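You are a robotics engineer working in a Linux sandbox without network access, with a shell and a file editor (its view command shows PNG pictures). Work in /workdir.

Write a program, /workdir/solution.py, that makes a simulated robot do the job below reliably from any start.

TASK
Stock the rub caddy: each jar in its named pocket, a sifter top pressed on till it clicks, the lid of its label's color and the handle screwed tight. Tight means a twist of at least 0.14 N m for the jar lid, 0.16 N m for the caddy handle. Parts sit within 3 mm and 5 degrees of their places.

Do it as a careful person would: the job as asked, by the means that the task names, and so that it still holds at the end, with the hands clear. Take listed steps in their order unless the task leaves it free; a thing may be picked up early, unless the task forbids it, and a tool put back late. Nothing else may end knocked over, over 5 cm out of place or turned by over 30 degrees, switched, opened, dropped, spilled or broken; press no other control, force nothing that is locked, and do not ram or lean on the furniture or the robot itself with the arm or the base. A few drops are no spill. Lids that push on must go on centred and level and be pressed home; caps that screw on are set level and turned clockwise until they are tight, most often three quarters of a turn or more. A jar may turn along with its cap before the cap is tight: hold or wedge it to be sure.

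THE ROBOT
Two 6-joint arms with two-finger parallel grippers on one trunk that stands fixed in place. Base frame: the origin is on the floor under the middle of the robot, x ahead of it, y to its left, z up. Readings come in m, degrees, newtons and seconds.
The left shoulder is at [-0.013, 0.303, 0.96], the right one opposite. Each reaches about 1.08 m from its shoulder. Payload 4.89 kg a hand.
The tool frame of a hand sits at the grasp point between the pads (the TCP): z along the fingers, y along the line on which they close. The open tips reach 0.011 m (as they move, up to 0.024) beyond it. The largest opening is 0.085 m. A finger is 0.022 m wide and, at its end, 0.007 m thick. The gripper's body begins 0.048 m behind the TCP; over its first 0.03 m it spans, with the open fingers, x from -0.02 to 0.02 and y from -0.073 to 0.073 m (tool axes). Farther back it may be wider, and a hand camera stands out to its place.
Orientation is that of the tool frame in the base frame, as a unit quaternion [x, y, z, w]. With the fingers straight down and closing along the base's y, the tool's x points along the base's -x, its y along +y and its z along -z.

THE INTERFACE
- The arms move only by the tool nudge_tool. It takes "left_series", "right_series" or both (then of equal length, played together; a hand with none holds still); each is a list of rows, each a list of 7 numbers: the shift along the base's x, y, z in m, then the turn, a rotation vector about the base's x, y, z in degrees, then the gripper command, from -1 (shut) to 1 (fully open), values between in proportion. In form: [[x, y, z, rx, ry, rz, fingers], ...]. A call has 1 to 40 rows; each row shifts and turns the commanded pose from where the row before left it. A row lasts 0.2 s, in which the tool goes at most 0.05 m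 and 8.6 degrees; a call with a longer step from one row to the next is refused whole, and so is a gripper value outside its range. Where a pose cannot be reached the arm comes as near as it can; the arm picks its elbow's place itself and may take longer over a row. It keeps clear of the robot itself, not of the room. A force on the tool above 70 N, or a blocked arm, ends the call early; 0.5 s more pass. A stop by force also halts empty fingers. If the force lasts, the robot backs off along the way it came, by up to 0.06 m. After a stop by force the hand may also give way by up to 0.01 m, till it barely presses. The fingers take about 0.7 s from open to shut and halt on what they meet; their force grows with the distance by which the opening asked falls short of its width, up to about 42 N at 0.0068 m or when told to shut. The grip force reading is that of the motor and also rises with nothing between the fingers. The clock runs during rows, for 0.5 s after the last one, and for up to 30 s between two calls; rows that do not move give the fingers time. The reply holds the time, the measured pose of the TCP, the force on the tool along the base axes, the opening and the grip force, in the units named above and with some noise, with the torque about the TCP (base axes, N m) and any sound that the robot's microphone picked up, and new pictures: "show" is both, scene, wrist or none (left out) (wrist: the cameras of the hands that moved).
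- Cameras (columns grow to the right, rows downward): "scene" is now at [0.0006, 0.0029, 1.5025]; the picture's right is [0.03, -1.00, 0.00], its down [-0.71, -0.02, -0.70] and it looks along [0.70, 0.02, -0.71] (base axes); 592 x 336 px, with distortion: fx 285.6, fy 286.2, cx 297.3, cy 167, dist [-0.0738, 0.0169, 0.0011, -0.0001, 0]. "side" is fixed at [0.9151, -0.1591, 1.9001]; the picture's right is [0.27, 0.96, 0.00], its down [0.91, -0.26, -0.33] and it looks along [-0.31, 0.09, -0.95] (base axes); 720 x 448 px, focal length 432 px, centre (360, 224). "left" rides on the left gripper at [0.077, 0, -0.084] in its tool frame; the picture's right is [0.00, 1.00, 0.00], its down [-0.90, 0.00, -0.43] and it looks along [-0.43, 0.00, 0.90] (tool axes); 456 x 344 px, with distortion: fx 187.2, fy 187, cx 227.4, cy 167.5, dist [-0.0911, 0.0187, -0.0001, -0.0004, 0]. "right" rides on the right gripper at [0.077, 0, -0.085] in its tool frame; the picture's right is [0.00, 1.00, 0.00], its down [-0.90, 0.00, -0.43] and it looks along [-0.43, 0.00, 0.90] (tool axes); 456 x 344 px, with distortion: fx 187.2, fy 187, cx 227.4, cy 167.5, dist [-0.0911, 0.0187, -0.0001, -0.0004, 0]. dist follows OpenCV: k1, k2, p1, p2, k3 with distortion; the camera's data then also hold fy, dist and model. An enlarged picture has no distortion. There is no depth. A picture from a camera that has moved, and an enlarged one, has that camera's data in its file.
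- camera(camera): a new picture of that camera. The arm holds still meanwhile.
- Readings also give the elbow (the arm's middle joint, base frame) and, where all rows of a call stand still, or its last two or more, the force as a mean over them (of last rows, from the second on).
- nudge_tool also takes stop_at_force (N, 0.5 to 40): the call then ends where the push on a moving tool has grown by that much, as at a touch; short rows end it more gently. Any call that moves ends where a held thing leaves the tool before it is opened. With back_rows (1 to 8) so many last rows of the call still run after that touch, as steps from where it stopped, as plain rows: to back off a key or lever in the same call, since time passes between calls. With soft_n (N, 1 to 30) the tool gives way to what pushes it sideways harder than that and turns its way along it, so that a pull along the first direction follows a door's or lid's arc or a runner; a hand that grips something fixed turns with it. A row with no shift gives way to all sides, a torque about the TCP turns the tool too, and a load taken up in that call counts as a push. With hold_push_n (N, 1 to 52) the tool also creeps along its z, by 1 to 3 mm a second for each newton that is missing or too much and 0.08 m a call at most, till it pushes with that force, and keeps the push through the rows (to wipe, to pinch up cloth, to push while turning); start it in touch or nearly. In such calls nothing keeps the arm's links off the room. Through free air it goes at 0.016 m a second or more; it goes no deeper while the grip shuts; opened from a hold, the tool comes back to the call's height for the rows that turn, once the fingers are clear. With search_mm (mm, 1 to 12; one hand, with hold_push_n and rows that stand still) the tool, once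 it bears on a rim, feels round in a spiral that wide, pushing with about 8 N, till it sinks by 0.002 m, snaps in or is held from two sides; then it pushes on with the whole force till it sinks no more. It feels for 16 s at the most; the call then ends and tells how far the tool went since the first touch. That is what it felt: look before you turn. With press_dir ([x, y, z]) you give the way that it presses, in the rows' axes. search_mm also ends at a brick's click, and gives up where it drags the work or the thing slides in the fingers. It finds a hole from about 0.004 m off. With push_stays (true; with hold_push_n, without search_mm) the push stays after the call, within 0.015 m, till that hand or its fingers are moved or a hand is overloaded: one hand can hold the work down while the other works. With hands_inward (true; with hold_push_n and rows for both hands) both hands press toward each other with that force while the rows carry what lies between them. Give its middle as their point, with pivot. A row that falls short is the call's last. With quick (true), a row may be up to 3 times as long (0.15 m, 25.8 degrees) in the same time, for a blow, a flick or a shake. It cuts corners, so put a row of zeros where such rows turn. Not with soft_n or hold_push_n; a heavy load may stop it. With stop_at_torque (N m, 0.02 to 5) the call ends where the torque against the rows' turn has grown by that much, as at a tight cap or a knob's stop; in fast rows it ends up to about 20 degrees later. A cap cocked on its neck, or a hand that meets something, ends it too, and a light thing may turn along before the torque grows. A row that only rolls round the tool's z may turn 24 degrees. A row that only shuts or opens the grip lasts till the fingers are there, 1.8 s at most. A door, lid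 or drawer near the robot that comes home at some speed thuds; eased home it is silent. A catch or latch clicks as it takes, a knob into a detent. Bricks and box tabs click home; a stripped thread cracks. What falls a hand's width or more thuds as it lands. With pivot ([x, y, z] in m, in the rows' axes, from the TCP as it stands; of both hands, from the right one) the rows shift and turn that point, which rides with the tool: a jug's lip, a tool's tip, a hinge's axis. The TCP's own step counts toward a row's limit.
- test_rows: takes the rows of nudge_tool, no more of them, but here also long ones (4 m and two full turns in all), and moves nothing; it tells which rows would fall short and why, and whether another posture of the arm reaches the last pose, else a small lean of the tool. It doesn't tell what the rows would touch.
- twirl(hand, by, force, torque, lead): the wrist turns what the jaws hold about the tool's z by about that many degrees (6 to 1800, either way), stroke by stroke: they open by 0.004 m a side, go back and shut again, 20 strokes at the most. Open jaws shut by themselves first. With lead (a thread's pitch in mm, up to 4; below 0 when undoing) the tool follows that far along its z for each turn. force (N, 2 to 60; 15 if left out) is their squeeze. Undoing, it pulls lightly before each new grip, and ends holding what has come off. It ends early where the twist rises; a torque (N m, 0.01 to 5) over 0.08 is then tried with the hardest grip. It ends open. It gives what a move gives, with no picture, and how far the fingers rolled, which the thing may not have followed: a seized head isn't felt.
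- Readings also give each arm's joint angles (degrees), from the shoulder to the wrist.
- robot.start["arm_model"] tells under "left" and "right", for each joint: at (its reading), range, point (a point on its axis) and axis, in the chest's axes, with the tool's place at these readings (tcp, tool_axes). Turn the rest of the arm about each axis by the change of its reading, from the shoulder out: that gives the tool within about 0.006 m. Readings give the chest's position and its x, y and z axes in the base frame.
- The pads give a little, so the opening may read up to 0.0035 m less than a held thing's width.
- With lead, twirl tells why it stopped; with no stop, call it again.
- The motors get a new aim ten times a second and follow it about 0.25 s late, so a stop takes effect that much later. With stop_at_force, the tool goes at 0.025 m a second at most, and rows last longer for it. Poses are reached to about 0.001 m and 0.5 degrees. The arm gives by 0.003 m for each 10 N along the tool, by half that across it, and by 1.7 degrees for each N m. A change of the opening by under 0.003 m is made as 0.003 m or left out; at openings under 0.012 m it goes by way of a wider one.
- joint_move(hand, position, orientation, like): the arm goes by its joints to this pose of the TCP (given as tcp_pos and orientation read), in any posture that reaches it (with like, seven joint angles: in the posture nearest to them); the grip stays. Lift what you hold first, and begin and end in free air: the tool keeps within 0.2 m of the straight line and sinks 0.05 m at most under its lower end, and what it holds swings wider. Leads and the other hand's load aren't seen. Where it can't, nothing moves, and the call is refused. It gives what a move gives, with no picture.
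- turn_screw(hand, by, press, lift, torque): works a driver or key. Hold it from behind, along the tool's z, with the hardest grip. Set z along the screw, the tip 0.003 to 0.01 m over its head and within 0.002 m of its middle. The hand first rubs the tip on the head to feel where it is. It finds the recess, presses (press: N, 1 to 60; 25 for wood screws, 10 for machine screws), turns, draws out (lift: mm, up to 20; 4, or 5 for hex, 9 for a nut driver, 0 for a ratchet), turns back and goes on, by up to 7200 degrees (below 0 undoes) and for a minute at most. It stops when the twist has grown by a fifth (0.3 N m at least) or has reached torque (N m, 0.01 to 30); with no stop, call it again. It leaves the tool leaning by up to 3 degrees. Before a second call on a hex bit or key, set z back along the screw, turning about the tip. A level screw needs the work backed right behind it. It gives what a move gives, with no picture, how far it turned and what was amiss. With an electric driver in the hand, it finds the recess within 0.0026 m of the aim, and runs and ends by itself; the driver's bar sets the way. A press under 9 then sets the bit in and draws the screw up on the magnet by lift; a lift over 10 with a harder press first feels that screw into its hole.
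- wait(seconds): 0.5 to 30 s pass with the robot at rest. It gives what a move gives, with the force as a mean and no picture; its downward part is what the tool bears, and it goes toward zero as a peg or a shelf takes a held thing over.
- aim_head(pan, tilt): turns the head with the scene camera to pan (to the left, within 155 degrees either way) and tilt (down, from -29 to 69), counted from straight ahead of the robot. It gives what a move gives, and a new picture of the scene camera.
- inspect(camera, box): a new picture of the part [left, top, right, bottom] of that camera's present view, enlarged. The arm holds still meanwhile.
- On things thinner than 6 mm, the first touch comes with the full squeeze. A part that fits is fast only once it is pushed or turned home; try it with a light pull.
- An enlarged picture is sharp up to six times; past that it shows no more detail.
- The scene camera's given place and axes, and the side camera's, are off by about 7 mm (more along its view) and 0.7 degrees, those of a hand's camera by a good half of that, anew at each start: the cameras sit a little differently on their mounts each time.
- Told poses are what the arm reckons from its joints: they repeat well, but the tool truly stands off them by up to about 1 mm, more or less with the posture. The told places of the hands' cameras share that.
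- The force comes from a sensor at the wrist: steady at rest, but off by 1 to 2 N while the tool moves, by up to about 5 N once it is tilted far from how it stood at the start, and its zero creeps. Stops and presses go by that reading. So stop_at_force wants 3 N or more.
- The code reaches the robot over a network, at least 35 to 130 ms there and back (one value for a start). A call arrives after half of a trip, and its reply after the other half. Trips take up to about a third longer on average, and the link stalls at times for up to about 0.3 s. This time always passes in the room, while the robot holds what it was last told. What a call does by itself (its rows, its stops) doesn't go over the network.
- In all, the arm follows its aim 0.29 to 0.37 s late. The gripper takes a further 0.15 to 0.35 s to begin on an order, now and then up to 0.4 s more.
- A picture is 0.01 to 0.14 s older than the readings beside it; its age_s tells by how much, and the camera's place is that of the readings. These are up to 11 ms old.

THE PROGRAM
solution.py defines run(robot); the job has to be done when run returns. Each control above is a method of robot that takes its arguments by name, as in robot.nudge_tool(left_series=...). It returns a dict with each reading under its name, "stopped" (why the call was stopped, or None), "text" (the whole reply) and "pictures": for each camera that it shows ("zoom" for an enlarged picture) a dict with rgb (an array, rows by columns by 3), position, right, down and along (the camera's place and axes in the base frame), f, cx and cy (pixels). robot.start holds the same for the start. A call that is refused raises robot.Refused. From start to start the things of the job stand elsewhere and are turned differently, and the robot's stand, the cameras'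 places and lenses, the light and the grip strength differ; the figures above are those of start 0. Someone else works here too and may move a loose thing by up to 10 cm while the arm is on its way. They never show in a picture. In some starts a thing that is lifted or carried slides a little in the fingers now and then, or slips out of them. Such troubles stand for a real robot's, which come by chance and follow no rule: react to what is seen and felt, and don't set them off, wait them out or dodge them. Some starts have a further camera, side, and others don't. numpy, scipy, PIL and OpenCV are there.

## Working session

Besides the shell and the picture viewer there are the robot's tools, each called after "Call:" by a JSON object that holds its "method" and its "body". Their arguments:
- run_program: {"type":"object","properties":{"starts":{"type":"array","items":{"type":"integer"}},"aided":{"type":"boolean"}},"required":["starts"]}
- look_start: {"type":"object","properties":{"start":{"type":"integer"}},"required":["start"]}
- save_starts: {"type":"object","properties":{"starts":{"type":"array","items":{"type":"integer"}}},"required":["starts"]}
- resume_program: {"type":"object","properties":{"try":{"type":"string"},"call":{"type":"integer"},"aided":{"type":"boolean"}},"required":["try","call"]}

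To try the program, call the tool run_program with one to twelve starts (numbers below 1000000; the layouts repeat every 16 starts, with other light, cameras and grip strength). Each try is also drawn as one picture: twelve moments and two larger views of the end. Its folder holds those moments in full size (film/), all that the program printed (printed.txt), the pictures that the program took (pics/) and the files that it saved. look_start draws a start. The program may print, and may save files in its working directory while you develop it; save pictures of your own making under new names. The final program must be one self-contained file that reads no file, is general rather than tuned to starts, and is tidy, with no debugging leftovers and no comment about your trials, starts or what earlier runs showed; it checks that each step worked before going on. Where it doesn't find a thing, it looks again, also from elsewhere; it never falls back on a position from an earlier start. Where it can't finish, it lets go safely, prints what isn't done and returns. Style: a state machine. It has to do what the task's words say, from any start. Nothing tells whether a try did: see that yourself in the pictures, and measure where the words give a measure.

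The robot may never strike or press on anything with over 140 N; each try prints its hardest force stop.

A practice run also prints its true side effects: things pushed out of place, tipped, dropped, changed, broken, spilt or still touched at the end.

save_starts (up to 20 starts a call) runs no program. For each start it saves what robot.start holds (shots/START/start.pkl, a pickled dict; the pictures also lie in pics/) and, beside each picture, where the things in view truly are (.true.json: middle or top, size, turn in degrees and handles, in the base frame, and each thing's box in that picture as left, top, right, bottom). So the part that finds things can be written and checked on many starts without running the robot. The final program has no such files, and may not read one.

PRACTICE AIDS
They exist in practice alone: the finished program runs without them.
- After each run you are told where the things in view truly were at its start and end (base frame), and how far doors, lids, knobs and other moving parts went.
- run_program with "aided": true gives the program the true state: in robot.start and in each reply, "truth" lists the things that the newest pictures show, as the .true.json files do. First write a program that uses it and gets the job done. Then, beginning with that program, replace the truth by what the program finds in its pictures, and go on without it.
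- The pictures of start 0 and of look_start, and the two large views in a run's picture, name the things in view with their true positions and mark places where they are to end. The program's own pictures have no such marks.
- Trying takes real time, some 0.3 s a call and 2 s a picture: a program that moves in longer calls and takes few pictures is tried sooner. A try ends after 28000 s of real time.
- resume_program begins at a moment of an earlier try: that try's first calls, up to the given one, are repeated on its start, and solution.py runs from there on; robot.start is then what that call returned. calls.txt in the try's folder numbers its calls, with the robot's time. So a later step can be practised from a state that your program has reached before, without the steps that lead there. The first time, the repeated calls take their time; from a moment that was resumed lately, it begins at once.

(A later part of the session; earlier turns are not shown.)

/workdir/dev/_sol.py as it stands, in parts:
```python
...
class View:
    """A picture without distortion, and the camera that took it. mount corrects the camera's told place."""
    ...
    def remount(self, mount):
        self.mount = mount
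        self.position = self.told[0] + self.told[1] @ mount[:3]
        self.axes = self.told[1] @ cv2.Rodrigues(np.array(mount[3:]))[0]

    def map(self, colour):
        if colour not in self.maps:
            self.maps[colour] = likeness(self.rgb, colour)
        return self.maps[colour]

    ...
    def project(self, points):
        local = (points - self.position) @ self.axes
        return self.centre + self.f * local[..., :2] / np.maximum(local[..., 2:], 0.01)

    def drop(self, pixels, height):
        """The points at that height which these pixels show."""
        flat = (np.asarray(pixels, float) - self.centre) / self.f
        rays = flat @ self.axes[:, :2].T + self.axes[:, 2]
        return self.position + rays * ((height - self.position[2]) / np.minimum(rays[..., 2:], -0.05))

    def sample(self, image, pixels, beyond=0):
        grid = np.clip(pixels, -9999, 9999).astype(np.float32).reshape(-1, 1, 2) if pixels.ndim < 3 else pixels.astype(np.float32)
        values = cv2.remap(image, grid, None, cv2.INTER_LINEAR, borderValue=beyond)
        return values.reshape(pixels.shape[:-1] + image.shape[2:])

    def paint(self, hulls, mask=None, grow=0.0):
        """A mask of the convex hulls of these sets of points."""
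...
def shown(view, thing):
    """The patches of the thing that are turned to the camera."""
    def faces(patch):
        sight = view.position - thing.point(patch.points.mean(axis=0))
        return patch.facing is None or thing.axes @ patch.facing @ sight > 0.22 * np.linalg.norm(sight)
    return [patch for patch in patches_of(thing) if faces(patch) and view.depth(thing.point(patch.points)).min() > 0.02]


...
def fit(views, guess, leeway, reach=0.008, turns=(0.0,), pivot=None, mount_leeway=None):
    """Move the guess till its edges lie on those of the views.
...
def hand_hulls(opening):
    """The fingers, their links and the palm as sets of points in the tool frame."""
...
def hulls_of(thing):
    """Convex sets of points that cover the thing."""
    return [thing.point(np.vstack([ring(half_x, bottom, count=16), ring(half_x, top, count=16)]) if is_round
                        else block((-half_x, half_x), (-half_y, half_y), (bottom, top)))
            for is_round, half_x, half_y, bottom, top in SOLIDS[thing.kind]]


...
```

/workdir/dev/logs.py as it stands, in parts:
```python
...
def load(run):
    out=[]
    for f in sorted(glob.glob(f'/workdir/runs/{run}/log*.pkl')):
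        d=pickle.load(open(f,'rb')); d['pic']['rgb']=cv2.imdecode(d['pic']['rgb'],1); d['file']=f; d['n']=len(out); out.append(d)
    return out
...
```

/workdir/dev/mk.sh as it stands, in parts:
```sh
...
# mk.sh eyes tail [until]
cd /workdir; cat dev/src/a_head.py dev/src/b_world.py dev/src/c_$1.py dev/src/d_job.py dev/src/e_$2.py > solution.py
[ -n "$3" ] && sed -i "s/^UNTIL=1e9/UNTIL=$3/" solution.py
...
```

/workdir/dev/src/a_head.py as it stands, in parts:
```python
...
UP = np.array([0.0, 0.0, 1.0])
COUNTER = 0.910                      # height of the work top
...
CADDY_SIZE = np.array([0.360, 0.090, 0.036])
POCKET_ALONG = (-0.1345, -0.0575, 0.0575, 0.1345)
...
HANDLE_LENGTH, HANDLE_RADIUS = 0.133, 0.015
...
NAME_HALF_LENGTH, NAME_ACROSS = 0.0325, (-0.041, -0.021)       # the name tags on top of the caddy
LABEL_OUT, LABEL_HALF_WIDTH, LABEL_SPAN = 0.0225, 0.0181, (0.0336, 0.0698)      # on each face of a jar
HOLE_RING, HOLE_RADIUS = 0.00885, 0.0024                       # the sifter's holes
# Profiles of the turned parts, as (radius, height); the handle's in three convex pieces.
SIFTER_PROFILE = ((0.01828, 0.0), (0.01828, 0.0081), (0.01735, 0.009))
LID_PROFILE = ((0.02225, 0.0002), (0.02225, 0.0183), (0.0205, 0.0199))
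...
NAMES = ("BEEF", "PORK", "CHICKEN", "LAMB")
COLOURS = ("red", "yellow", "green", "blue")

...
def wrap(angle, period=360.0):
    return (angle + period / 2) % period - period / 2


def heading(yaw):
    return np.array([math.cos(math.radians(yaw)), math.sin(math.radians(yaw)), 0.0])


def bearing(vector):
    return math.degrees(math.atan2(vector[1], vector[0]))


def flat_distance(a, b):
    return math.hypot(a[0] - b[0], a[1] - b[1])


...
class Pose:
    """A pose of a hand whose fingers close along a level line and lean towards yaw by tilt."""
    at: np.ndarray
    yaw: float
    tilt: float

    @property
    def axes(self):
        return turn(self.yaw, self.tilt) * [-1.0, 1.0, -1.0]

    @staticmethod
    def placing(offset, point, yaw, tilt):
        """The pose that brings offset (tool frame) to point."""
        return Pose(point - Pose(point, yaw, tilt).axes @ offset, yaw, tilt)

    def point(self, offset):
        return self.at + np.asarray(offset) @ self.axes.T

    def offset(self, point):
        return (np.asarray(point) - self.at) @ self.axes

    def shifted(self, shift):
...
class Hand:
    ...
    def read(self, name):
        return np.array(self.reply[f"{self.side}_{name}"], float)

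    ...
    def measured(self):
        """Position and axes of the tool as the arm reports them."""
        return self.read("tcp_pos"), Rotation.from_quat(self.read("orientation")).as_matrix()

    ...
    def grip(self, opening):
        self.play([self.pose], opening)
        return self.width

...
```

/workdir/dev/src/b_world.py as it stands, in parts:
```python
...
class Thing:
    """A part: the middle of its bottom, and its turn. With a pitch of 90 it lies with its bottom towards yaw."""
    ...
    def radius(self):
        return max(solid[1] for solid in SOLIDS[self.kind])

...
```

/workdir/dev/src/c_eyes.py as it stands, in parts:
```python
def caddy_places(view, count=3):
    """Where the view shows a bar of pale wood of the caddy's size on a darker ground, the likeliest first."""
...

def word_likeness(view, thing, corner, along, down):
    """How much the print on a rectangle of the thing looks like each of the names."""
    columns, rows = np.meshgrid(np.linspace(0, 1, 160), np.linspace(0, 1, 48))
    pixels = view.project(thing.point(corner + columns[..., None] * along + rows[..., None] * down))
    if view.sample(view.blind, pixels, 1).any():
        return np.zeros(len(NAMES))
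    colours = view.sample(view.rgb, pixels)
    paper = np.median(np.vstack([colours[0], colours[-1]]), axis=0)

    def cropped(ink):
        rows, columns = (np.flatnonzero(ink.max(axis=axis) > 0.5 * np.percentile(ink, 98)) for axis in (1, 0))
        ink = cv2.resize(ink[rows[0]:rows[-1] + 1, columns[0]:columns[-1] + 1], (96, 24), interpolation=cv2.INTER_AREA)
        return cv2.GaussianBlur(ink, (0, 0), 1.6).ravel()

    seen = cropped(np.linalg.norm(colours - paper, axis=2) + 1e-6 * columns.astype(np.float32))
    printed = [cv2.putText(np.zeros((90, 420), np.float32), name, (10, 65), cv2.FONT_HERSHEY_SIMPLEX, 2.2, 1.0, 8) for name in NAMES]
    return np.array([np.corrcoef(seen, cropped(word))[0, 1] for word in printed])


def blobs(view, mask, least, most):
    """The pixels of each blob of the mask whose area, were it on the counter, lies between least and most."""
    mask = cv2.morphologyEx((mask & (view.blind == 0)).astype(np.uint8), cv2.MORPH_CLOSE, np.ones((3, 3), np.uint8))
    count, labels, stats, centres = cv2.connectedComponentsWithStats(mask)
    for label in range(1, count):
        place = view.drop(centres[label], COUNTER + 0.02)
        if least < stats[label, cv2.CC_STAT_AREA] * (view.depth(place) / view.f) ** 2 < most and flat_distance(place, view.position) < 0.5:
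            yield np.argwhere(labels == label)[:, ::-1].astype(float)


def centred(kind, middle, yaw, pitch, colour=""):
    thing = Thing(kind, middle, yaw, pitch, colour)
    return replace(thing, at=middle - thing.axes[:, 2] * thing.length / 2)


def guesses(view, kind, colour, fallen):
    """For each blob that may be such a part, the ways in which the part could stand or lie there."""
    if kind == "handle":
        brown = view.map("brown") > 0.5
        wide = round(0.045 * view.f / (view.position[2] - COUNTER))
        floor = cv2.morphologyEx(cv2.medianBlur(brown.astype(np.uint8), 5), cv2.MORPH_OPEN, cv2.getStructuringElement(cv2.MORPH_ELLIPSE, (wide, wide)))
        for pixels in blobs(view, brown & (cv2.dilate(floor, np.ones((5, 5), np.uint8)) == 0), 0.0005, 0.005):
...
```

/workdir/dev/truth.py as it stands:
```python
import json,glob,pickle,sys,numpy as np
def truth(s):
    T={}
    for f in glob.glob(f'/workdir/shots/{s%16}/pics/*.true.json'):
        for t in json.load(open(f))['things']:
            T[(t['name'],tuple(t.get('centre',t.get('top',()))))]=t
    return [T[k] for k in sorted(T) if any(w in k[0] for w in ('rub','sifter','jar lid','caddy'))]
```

View /workdir/view/a.png

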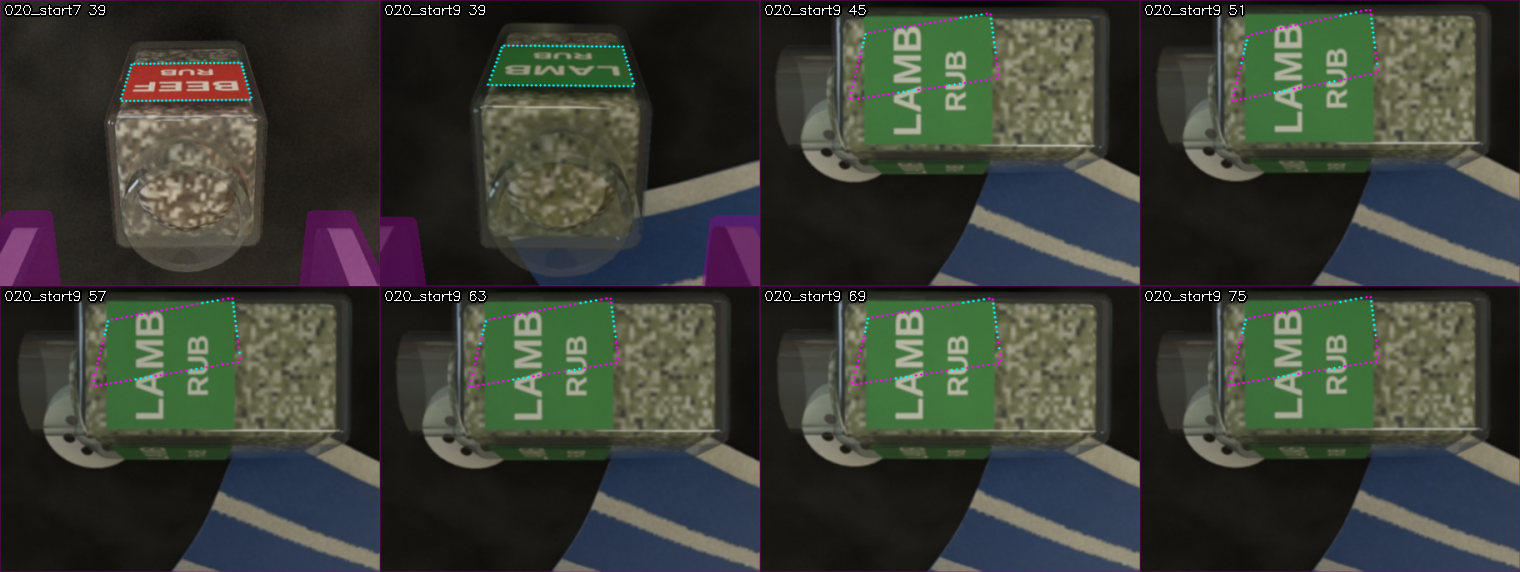

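```bash
cd /workdir/dev; python - <<'E'
s=open('src/c_eyes.py').read()
a=s.index('def word_likeness'); 
head=s[:a]
new='''def word_likeness(view, thing, corner, along, down):
    """How much the print on a rectangle of the thing looks like each of the names; all 0 if like none."""
    columns, rows = np.meshgrid(np.linspace(0, 1, 160), np.linspace(0, 1, 48))
    pixels = view.project(thing.point(corner + columns[..., None] * along + rows[..., None] * down))
    if view.sample(view.blind, pixels, 1).any():
        return np.zeros(len(NAMES))
    colours = view.sample(view.rgb, pixels)
    paper = np.median(np.vstack([colours[0], colours[-1]]), axis=0)

    def cropped(ink):
        rows, columns = (np.flatnonzero(ink.max(axis=axis) > 0.5 * np.percentile(ink, 98)) for axis in (1, 0))
        ink = cv2.resize(ink[rows[0]:rows[-1] + 1, columns[0]:columns[-1] + 1], (96, 24), interpolation=cv2.INTER_AREA)
        return cv2.GaussianBlur(ink, (0, 0), 1.6).ravel()

    seen = cropped(np.linalg.norm(colours - paper, axis=2) + 1e-6 * columns.astype(np.float32))
    printed = [cv2.putText(np.zeros((90, 420), np.float32), name, (10, 65), cv2.FONT_HERSHEY_SIMPLEX, 2.2, 1.0, 8) for name in NAMES]
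    likenesses = np.array([np.corrcoef(seen, cropped(word))[0, 1] for word in printed])
    return likenesses * (likenesses.max() > 0.4)


def read_tag(view, caddy, pocket):
    half, (near, far) = NAME_HALF_LENGTH - 0.0015, NAME_ACROSS
    corner = np.array([POCKET_ALONG[pocket] - half, far - 0.0015, CADDY_SIZE[2]])
    return word_likeness(view, caddy, corner, np.array([2 * half, 0.0, 0.0]), np.array([0.0, near - far + 0.003, 0.0]))


def read_label(view, jar):
    """How much the first word on the jar's labels looks like each of the names."""
    likenesses, half = np.zeros(len(NAMES)), LABEL_HALF_WIDTH - 0.001
    sight = view.position - jar.middle
    for yaw in (0, 90, 180, 270):
        frontal = jar.axes @ heading(yaw) @ sight / np.linalg.norm(sight)
        if frontal > 0.3:
            corner = LABEL_OUT * heading(yaw) + half * heading(yaw - 90) + 0.066 * UP
            likenesses += frontal * word_likeness(view, jar, corner, 2 * half * heading(yaw + 90), -0.016 * UP)
    return likenesses


def blobs(view, mask, least, most):
    """The pixels of each blob of the mask whose area, were it on the counter, lies between least and most."""
    mask = cv2.morphologyEx((mask & (view.blind == 0)).astype(np.uint8), cv2.MORPH_CLOSE, np.ones((3, 3), np.uint8))
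    count, labels, stats, centres = cv2.connectedComponentsWithStats(mask)
    for label in range(1, count):
        place = view.drop(centres[label], COUNTER + 0.02)
        if least < stats[label, cv2.CC_STAT_AREA] * (view.depth(place) / view.f) ** 2 < most and flat_distance(place, view.position) < 0.5:
            yield np.argwhere(labels == label)[:, ::-1].astype(float)


def centred(kind, middle, yaw, pitch, colour=""):
    thing = Thing(kind, middle, yaw, pitch, colour)
    return replace(thing, at=middle - thing.axes[:, 2] * thing.length / 2)


def swung(thing, angle, height):
    """The thing turned about the vertical through the point of its axis at that height."""
    turned = replace(thing, yaw=thing.yaw + angle)
    return replace(turned, at=thing.point(height * UP) - height * turned.axes[:, 2])


def handle_guesses(view):
    brown = view.map("brown") > 0.5
    wide = cv2.getStructuringElement(cv2.MORPH_ELLIPSE, (round(0.045 * view.f / (view.position[2] - COUNTER)),) * 2)
    furniture = cv2.morphologyEx(cv2.medianBlur(brown.astype(np.uint8), 5), cv2.MORPH_OPEN, wide)
    for pixels in blobs(view, brown & (cv2.dilate(furniture, np.ones((5, 5), np.uint8)) == 0), 0.0005, 0.005):
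        points = view.drop(pixels, COUNTER + HANDLE_RADIUS)
        middle = points.mean(axis=0)
        axis = np.linalg.svd(points - middle, full_matrices=False)[2][0]
        low, high = np.percentile((points - middle) @ axis, [0.5, 99.5])
        places = [(low + high) / 2] if high - low > 0.122 else [low + HANDLE_LENGTH / 2, high - HANDLE_LENGTH / 2]
        if 0.04 < high - low < 0.16:
            yield [centred("handle", middle + place * axis, bearing(axis) + flip, 90.0) for place in places for flip in (0, 180)]


def guesses(view, kind, colour, fallen):
    """For each blob that may be such a part, the ways in which the part could stand there or, if fallen, lie."""
    if kind == "handle":
        yield from handle_guesses(view)
        return
    least, most = {"jar": (0.0001, 0.003), "lid": (0.0005, 0.004), "sifter": (0.0002, 0.003)}[kind]
    for pixels in blobs(view, view.map(colour or "white") > 0.5, least, most):
        def place(height):
            return view.drop(pixels.mean(axis=0), COUNTER + height)
        blank = Thing(kind, np.zeros(3))
        away = bearing(place(0.0) - view.position)
        if kind == "jar":
            label = np.mean(LABEL_SPAN)
            ways = [Thing(kind, place(label) - label * UP + 0.02 * heading(away), away, colour=colour)]
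        else:
            ways = [centred(kind, place(blank.length / 2), away, 0.0, colour)]
        if fallen:
            ways.append(centred(kind, place(2 * blank.radius) - blank.radius * UP if kind == "jar" else place(blank.radius), away, 90.0, colour))
        yield ways


def settle(views, guess, reach, rough=False):
    """Fit a loose part. A rough guess is tried in all its turns."""
    turns = (0.0,)
    if guess.kind == "sifter" and not guess.lying:
        turns = HOLE_TURNS
    elif rough and guess.kind == "jar":
        turns = np.arange(-45.0, 45.0, 15.0)
    elif rough and guess.lying and guess.kind != "handle":
        turns = np.arange(-180.0, 180.0, 20.0)
    leeway = (0.01, 0.004 if guess.lying else 0.002, 0.0 if guess.kind == "lid" and not guess.lying else 30.0, 4.0 * guess.lying)
    return fit(views, guess, leeway, reach, turns)


def fill(view, thing, others=()):
    """The share of the thing's coloured faces that shows their colour; None if too little of them is in view."""
    patches = [patch for patch in shown(view, thing) if patch.colour != "dark"]
    corners = [thing.point(patch.points) for patch in patches]
    whole = sum(cv2.contourArea(cv2.convexHull(view.project(points).astype(np.float32))) for points in corners)
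    before = [hull for other in others if other is not thing and other.at[2] + other.length > thing.at[2] for hull in hulls_of(other)]
    mask = (view.paint(corners) > 0) & (view.paint(before, view.blind.copy(), 0.002) == 0)
    return float(view.map(patches[0].colour)[mask].mean()) if mask.sum() > max(40, 0.6 * whole) else None


def best_of(found, wanted, views):
    """The best borne out of the found parts, as many of each (kind, colour) as are wanted."""
    def merit(thing):
        shares = [share for share in (fill(view, thing, found) for view in views) if share is not None]
        return thing.score * min(1.0, np.mean(shares or [0.5]) / 0.55)

    chosen = []
    for worth, _, thing in sorted(((merit(thing), -index, thing) for index, thing in enumerate(found)), reverse=True):
        same = [other for other in chosen if (other.kind, other.colour) == (thing.kind, thing.colour)]
        if worth > 0.4 and len(same) < wanted.count((thing.kind, thing.colour)) and all(other.gap(thing.middle) > 0.003 for other in chosen):
            chosen.append(thing)
    return chosen


class Eyes:
    """Takes the pictures and finds the things in them."""

    def __init__(self, robot):
        self.robot = robot
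        self.mounts = {}                 # for each hand, how its camera sits off its told place
        self.lenses = {}                 # for each hand, a whole picture and the tool's pose at that time
        self.tag_words = np.zeros((len(POCKET_ALONG), len(NAMES)))
        self.jar_words = {colour: np.zeros(len(NAMES)) for colour in COLOURS}

    def pocket_name(self, pocket):
        return NAMES[linear_sum_assignment(-self.tag_words)[1][pocket]]

    def pocket_colour(self, pocket):
        """The colour of the label that bears this pocket's name."""
        colours = linear_sum_assignment(-np.array([self.jar_words[colour] for colour in COLOURS]).T)[1]
        return COLOURS[colours[NAMES.index(self.pocket_name(pocket))]]

    # ------------------------------------------------------------------ pictures

    def look(self, hand, hide=(), at=None, radius=0.0):
        """A view of the hand's camera, enlarged round a point if one is given, and blind to the hand and to hide."""
        tool, axes = hand.measured()
        if at is None:
            picture = self.robot.camera(camera=hand.side)["pictures"][hand.side]
            self.lenses[hand.side] = picture, tool, axes
        else:
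            picture = self.robot.inspect(camera=hand.side, box=self.box(hand, at, radius))["pictures"]["zoom"]
        view = View(picture, self.mounts.get(hand.side, np.zeros(6)))
        view.paint([tool + hull @ axes.T for hull in hand_hulls(hand.width + 0.003)], view.blind, 0.001)
        view.paint([hull for thing in hide for hull in hulls_of(thing)], view.blind, 0.002)
        return view

    def box(self, hand, at, radius):
        """The part of the hand's picture that shows a ball of this radius."""
        picture, tool_then, axes_then = self.lenses[hand.side]
        tool, axes = hand.measured()
        sight = tool_then + axes_then @ ((at - tool) @ axes) - picture["position"]
        local = np.array([sight @ picture[key] for key in ("right", "down", "along")]) - self.mounts.get(hand.side, np.zeros(6))[:3]
        depth = max(local[2], 0.03)
        flat = np.clip(local[:2] / depth, -1.5, 1.5)
        k1, k2 = picture.get("dist", (0.0, 0.0))[:2]
        centre = [picture["cx"], picture["cy"]] + picture["f"] * flat * (1 + k1 * (flat @ flat) + k2 * (flat @ flat) ** 2)
        size = np.array(picture["rgb"].shape[1::-1])
        half = size / 2 * np.clip(2 * radius * math.sqrt(1 + flat @ flat) * picture["f"] / depth / size[1], 1 / 6, 0.9)
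        centre = np.clip(centre, half, size - half)
        return [int(edge) for edge in np.r_[np.ceil(centre - half), np.floor(centre + half)]]

    def look_at(self, hand, thing, others, radius):
        """A close view of the thing, blind to those of the others that stand before it."""
        view = self.look(hand, (), thing.middle, radius)
        before = [other for other in others if other is not thing and other.gap(sight_line(view, thing)).min() < thing.radius]
        view.paint([hull for other in before for hull in hulls_of(other)], view.blind, 0.002)
        return view

    # ------------------------------------------------------------------ the caddy

    def caddy_from_head(self):
        """Places at which the head camera may be seeing the caddy."""
        places = caddy_places(View(self.robot.camera(camera="scene")["pictures"]["scene"]))
        return [place for place in places if 0.35 < flat_distance(place.at, np.zeros(3)) < 1.25]

    def caddy_near(self, hand, guess):
        """The rough place of the caddy, if the hand's camera shows it near the guess."""
        places = [place for place in caddy_places(self.look(hand)) if flat_distance(place.at, guess.at) < 0.15]
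        return places[0] if places else None

    def look_along(self, hand, caddy, hide):
        """A whole view, and close views of the two halves of the caddy."""
        return [self.look(hand, hide)] + [self.look(hand, hide, caddy.point([along, 0.0, 0.025]), 0.075) for along in (-0.095, 0.095)]

    def calibrate(self, side, views, guess):
        """Fit the caddy and the camera's mount to views from several poses; the caddy, or None if it is not there."""
        results = []
        for flip in (0.0,) if self.mounts else (0.0, 180.0):
            for view in views:
                view.remount(np.zeros(6))
            caddy = replace(guess, yaw=guess.yaw + flip)
            for reach, some in ((0.04, views[::3]), (0.004, views)):
                caddy = fit(some, caddy, (0.02, 0.0, 5.0, 0.0), reach, mount_leeway=(0.006, 0.008))
                for view in views:
                    view.remount(some[0].mount)
            results.append((caddy.score, flip, caddy, views[0].mount))
        score, _, caddy, mount = max(results)
        if score < 0.55:
            return None
        self.mounts[side] = mount
        for view in views:
            view.remount(mount)
            self.tag_words += [read_tag(view, caddy, pocket) for pocket in range(len(POCKET_ALONG))]
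        return caddy

    def caddy_in(self, view, caddy):
        """The caddy where it was or, failing that, wherever the view shows it; None if it does not."""
        leeway = (0.01, 0.0, 3.0, 0.0)
        seen = fit([view], caddy, leeway, 0.012)
        if seen.score < 0.55:
            places = [replace(place, yaw=caddy.yaw + wrap(place.yaw - caddy.yaw, 180.0)) for place in caddy_places(view, 2)]
            seen = max([seen] + [fit([view], place, leeway, 0.03, (-4.0, 0.0, 4.0)) for place in places], key=lambda thing: thing.score)
        return seen if seen.score > 0.4 else None

    # ------------------------------------------------------------------ the loose parts

    def scan(self, hand, view, wanted, known, fixed, fallen):
        """The parts of the wanted (kind, colour) that the view shows. Each new one gets a close look."""
        found = []
        for kind, colour in sorted(set(wanted), key=lambda want: want[0] != "lid"):
            for ways in guesses(view, kind, colour, fallen):
                if any(thing.score > 0.8 and thing.gap(way.middle) < 0.003 and thing.kind != kind for thing in found for way in ways):
                    continue
                ways = [way for way in (settle([view], way, 0.012, rough=True) for way in ways) if way.score > 0.3]
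                if not ways:
                    continue
                best = max(ways, key=lambda way: way.score)
                same = [thing for thing in known + found if (thing.kind, thing.colour) == (kind, colour) and thing.score > 0.8
                        and np.linalg.norm(thing.middle - best.middle) < 0.006 and abs(wrap(thing.yaw - best.yaw, 90.0)) < 6 + 90 * (kind in ("lid", "sifter"))]
                found += same[:1] or self.close_look(hand, ways, fixed, 0.005)
        return found

    def close_look(self, hand, ways, others, reach):
        """The way in which a part lies, of those that are guessed, as a list that is empty if none is borne out."""
        best = max(ways, key=lambda way: way.score)
        view = self.look_at(hand, best, others, max(0.042, 0.65 * best.length))
        thing = max((settle([view], way, reach) for way in ways), key=lambda way: way.score)
        if thing.kind == "jar" and thing.lying:
            turned = max((swung(thing, angle, np.mean(LABEL_SPAN)) for angle in (0, 90, 180, 270)), key=lambda jar: read_label(view, jar).max())
            thing = settle([view], turned, 0.003)
        thing.score *= min(1.0, (fill(view, thing) or 0.3) / 0.55)
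        if thing.score < 0.45:
            return []
        if thing.kind == "jar":
            self.jar_words[thing.colour] += read_label(view, thing)
        if thing.upright and abs(thing.at[2] - COUNTER) < 0.0025:
            sight = thing.middle - view.position
            thing.at = thing.at + sight * (COUNTER - thing.at[2]) / sight[2]
        return [thing]

    def any_gone(self, hand, things, fixed):
        """Whether the hand's camera shows the place of any of the things empty."""
        view = self.look(hand, fixed)
        shares = [fill(view, thing, things) for thing in things if flat_distance(thing.at, view.position) < 0.3]
        return any(share is not None and share < 0.25 for share in shares)

    def measure(self, hand, part, others):
        """The loose part as a close look shows it, or None if it is not there."""
        ways = [part, swung(part, 180.0, part.length / 2)] if part.kind == "handle" else [part]
        return next(iter(self.close_look(hand, ways, others, 0.012)), None)

    # ------------------------------------------------------------------ held and seated parts

    def measure_grip(self, hand, held, grip):
        """The grip as the hand's camera shows it, or None."""
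        tool, axes = hand.measured()
        pads = (tool + 0.012 * axes[:, 2] - held.at) @ held.axes * UP
        spots = [held.point(0.02 * UP), held.point(0.1 * UP)] if held.kind == "handle" else [held.middle]
        views = [self.look(hand, (), spot, 0.04 if held.kind in ("jar", "handle") else 0.03) for spot in spots]
        leeway = (0.003, 0.003, 30.0 if held.kind == "sifter" else 0.5, 5.0)
        pitches = (0.0, -5.0, 5.0, -10.0, 10.0) if held.kind == "handle" else (0.0,)
        seen = None
        for pitch in pitches:
            guess = replace(held, pitch=held.pitch + pitch)
            guess.at = held.point(pads) - guess.axes @ pads
            other = fit(views, guess, leeway, 0.008, HOLE_TURNS if held.kind == "sifter" else (0.0,), pads)
            seen = other if seen is None or other.score > seen.score else seen
            if seen.score > 0.75:
                break
        if seen.score < 0.45:
            return None
        return replace(grip, offset=(seen.at - tool) @ axes, lean=grip.lean + held.pitch - seen.pitch)

    def measure_caddy(self, hand, caddy, near, hide):
        """The caddy as it is seen round the point near, or None."""
        whole = self.look(hand, hide)
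        seen = self.caddy_in(whole, caddy)
        if seen is None:
            return None
        close = self.look(hand, hide, seen.point((near - caddy.at) @ caddy.axes), 0.06)
        return fit([whole, close], seen, (0.003, 0.0015, 1.0, 0.0), 0.003)

    def measure_seated(self, hand, seat, others):
        """The part that should be at seat, as it is seen; None if it is not there."""
        view = self.look_at(hand, seat, others, 0.045 if seat.length < 0.05 else 0.6 * seat.length)
        leeway = (0.003, 0.002, {"jar": 3.0, "sifter": 30.0}.get(seat.kind, 0.0), 0.0)
        seen = fit([view], seat, leeway, 0.008, HOLE_TURNS if seat.kind == "sifter" else (0.0,))
        return seen if seen.score > 0.45 else None


def sight_line(view, thing):
    """Points on the way from the thing's top to the camera."""
    top = thing.middle + (thing.radius if thing.lying else thing.length / 2) * UP
    return top + np.linspace(0.1, 1.0, 19)[:, None] * (view.position - top)
'''
open('src/c_eyes.py','w').write(head+new)
s=open('src/b_world.py').read()
s=s.replace('''    def point(self, offset):
        return self.at + np.asarray(offset) @ self.axes.T

    def gap''','''    @property
    def lying(self):
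        return abs(abs(self.pitch) - 90.0) < 30.0

    def point(self, offset):
        return self.at + np.asarray(offset) @ self.axes.T

    def gap''')
open('src/b_world.py','w').write(s)
s=open('src/a_head.py').read()
s=s.replace('COLOURS = ("red", "yellow", "green", "blue")','COLOURS = ("red", "blue", "yellow", "green")')
s=s.replace("HOLE_RING, HOLE_RADIUS = 0.00885, 0.0024                       # the sifter's holes\n","HOLE_RING, HOLE_RADIUS = 0.00885, 0.0024                       # the sifter's holes\nHOLE_TURNS = np.arange(-25.0, 35.0, 10.0)                      # turns to try them in; they repeat every 60 degrees\n")
open('src/a_head.py','w').write(s)
E
for k in jar sifter lid handle; do echo $k; python t3.py $k grip; done
```

```text
jar
37 median [-0.08 -0.2   0.3   0.08  0.27  1.  ] 
std [0.71 0.55 0.68 0.37 0.89 0.11] 
min [-2.83 -1.34 -1.48 -0.68 -0.61  0.49] 
max [1.24 1.22 2.02 1.03 3.49 1.  ]
sifter
36 median [-0.56 -0.33  0.1   0.    0.48  0.5 ] 
std [1.   0.68 0.73 0.   0.93 0.2 ] 
min [-1.46 -1.67 -3.29  0.   -1.66  0.38] 
max [4.36 0.99 0.96 0.   4.35 1.  ]
lid
35 median [ 0.07 -0.26 -0.04  0.    0.41  1.  ] 
std [0.66 0.59 0.68 0.   0.4  0.12] 
min [-1.46 -1.59 -1.75  0.   -0.72  0.58] 
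max [1.36 0.74 1.16 0.   1.11 1.  ]
handle
18 median [ 1.49 -0.21 -0.78  0.   -0.56  0.88] 
std [1.04 0.35 0.88 0.   0.76 0.08] 
min [-1.05 -0.69 -1.66  0.   -1.7   0.64] 
max [2.15 0.44 1.32 0.   0.84 0.98]
```

```bash
cd /workdir/dev; grep -h -o "heard[^|]*" ../runs/020_start7/calls.txt | sort | uniq -c | head; grep -h -E "snap|click|thud" ../runs/020_start*/trace.txt | cut -c1-220 | awk '{print $4,$(NF-3),$(NF-2),$(NF-1),$NF}' | sed 's/[0-9.]*//g' | sort | uniq -c; head -c 600 ../runs/020_start7/calls.txt; cat t_plan.py; python - <<'E'
import pickle
s=pickle.load(open('/workdir/shots/0/start.pkl','rb')); print(s.keys()); print(s['text'][:300] if 'text' in s else '')
E
```

```text
     22 press g  : snap
      1 press_on_top the to : snap
1 4.2 s nudge_tool
2 6.3 s nudge_tool
3 6.4 s camera
4 9.9 s nudge_tool
5 9.9 s camera
6 10.1 s inspect
7 13.1 s nudge_tool
8 13.1 s camera
9 13.2 s inspect
10 15.8 s nudge_tool
11 15.9 s camera
12 16.0 s inspect
13 19.0 s nudge_tool
14 19.1 s camera
15 21.6 s nudge_tool
16 21.7 s camera
17 24.1 s nudge_tool
18 24.2 s camera
19 28.3 s nudge_tool
20 28.4 s camera
21 29.8 s nudge_tool
22 29.9 s camera
23 30.0 s inspect
24 31.1 s nudge_tool
25 33.9 s nudge_tool
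26 35.9 s nudge_tool
27 39.9 s nudge_tool
28 39.9 s camera
29 40.0 s inspect
30 40.1 s camera
31 40.2 s inspect
32 41.2 s nudge_tool
33 4import sys,time; sys.path[:0]=['dev']
exec(open('dev/src/a_head.py').read()+open('dev/src/b_world.py').read())
from truth import truth
def things(T):
    out=[]
    for t in T:
        n=t['name']; c=np.array(t['centre'],float); b=np.array([c[0],c[1],COUNTER])
        if n=='rub caddy': out.insert(0,Thing('caddy',b,t['yaw']))
        elif 'rub jar' in n: out.append(Thing('jar',b,t['yaw'],colour=n.split()[0]))
        elif n=='jar lid': out.append(Thing('lid',b))
        elif n=='sifter top': out.append(Thing('sifter',b))
        elif n=='caddy handle': out.append(Thing('handle',c+.0665*heading(t['yaw']),t['yaw'],90.))
    return out
if __name__=='__main__':
  for s in range(16):
    t0=time.time(); A=things(truth(s)); caddy=A[0]; loose=A[1:]; placed=[]; o=[]
    full=[seat_of(caddy,k,p) for k in('jar','lid') for p in range(4)]
    def f(p): return '%s%d:%.1f'%(p.side[0],p.grip.lean,p.cost) if p else 'NONE'
    for th in [t for t in loose if t.kind=='jar']:
        g=seat_of(caddy,'jar',['beef','pork','chicken','lamb'].index(th.colour)); loose.remove(th)
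        o.append(f(plan_seating(th,g,[caddy]+loose+placed))); placed.append(g)
    for k in('sifter','lid'):
        o.append('|')
        for th in [t for t in loose if t.kind==k]:
            loose.remove(th)
            o.append(','.join(f(plan_seating(th,seat_of(caddy,k,p),[caddy]+loose+[x for x in full if x.kind=='jar' or k=='lid' and flat_distance(x.at,seat_of(caddy,k,p).at)>.01])) for p in (0,3)))
    o.append('| '+f(plan_seating(loose[0],seat_of(caddy,'handle',0),[caddy]+full)))
    print(s,'%.1fs'%(time.time()-t0),*o)
dict_keys(['stopped', 'text', 't', 'left_tcp_pos', 'left_orientation', 'left_ft_force', 'left_wrist_torque', 'left_width', 'left_gripper_force', 'left_joint angles', 'left_elbow', 'right_tcp_pos', 'right_orientation', 'right_ft_force', 'right_wrist_torque', 'right_width', 'right_gripper_force', 'right_joint angles', 'right_elbow', 'chest position', 'chest axes', 'head pan, tilt', 'pictures', 'arm_model'])
t: 0.0
left_tcp_pos: [0.3836, 0.0597, 1.26]
left_orientation: [0.0, 1.0, -0.001, -0.001]
left_ft_force: [0.0, 0.0, 0.0]
left_wrist_torque: [0.0, 0.0, 0.0]
left_width: 0.0852
left_gripper_force: 0.0
left_joint angles: [32.0, -1.2, 0.0, 73.8, 72.6, 89.9, 31.9]
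left_elbow: [0.049, 0.4191, 1.385]
right_
```

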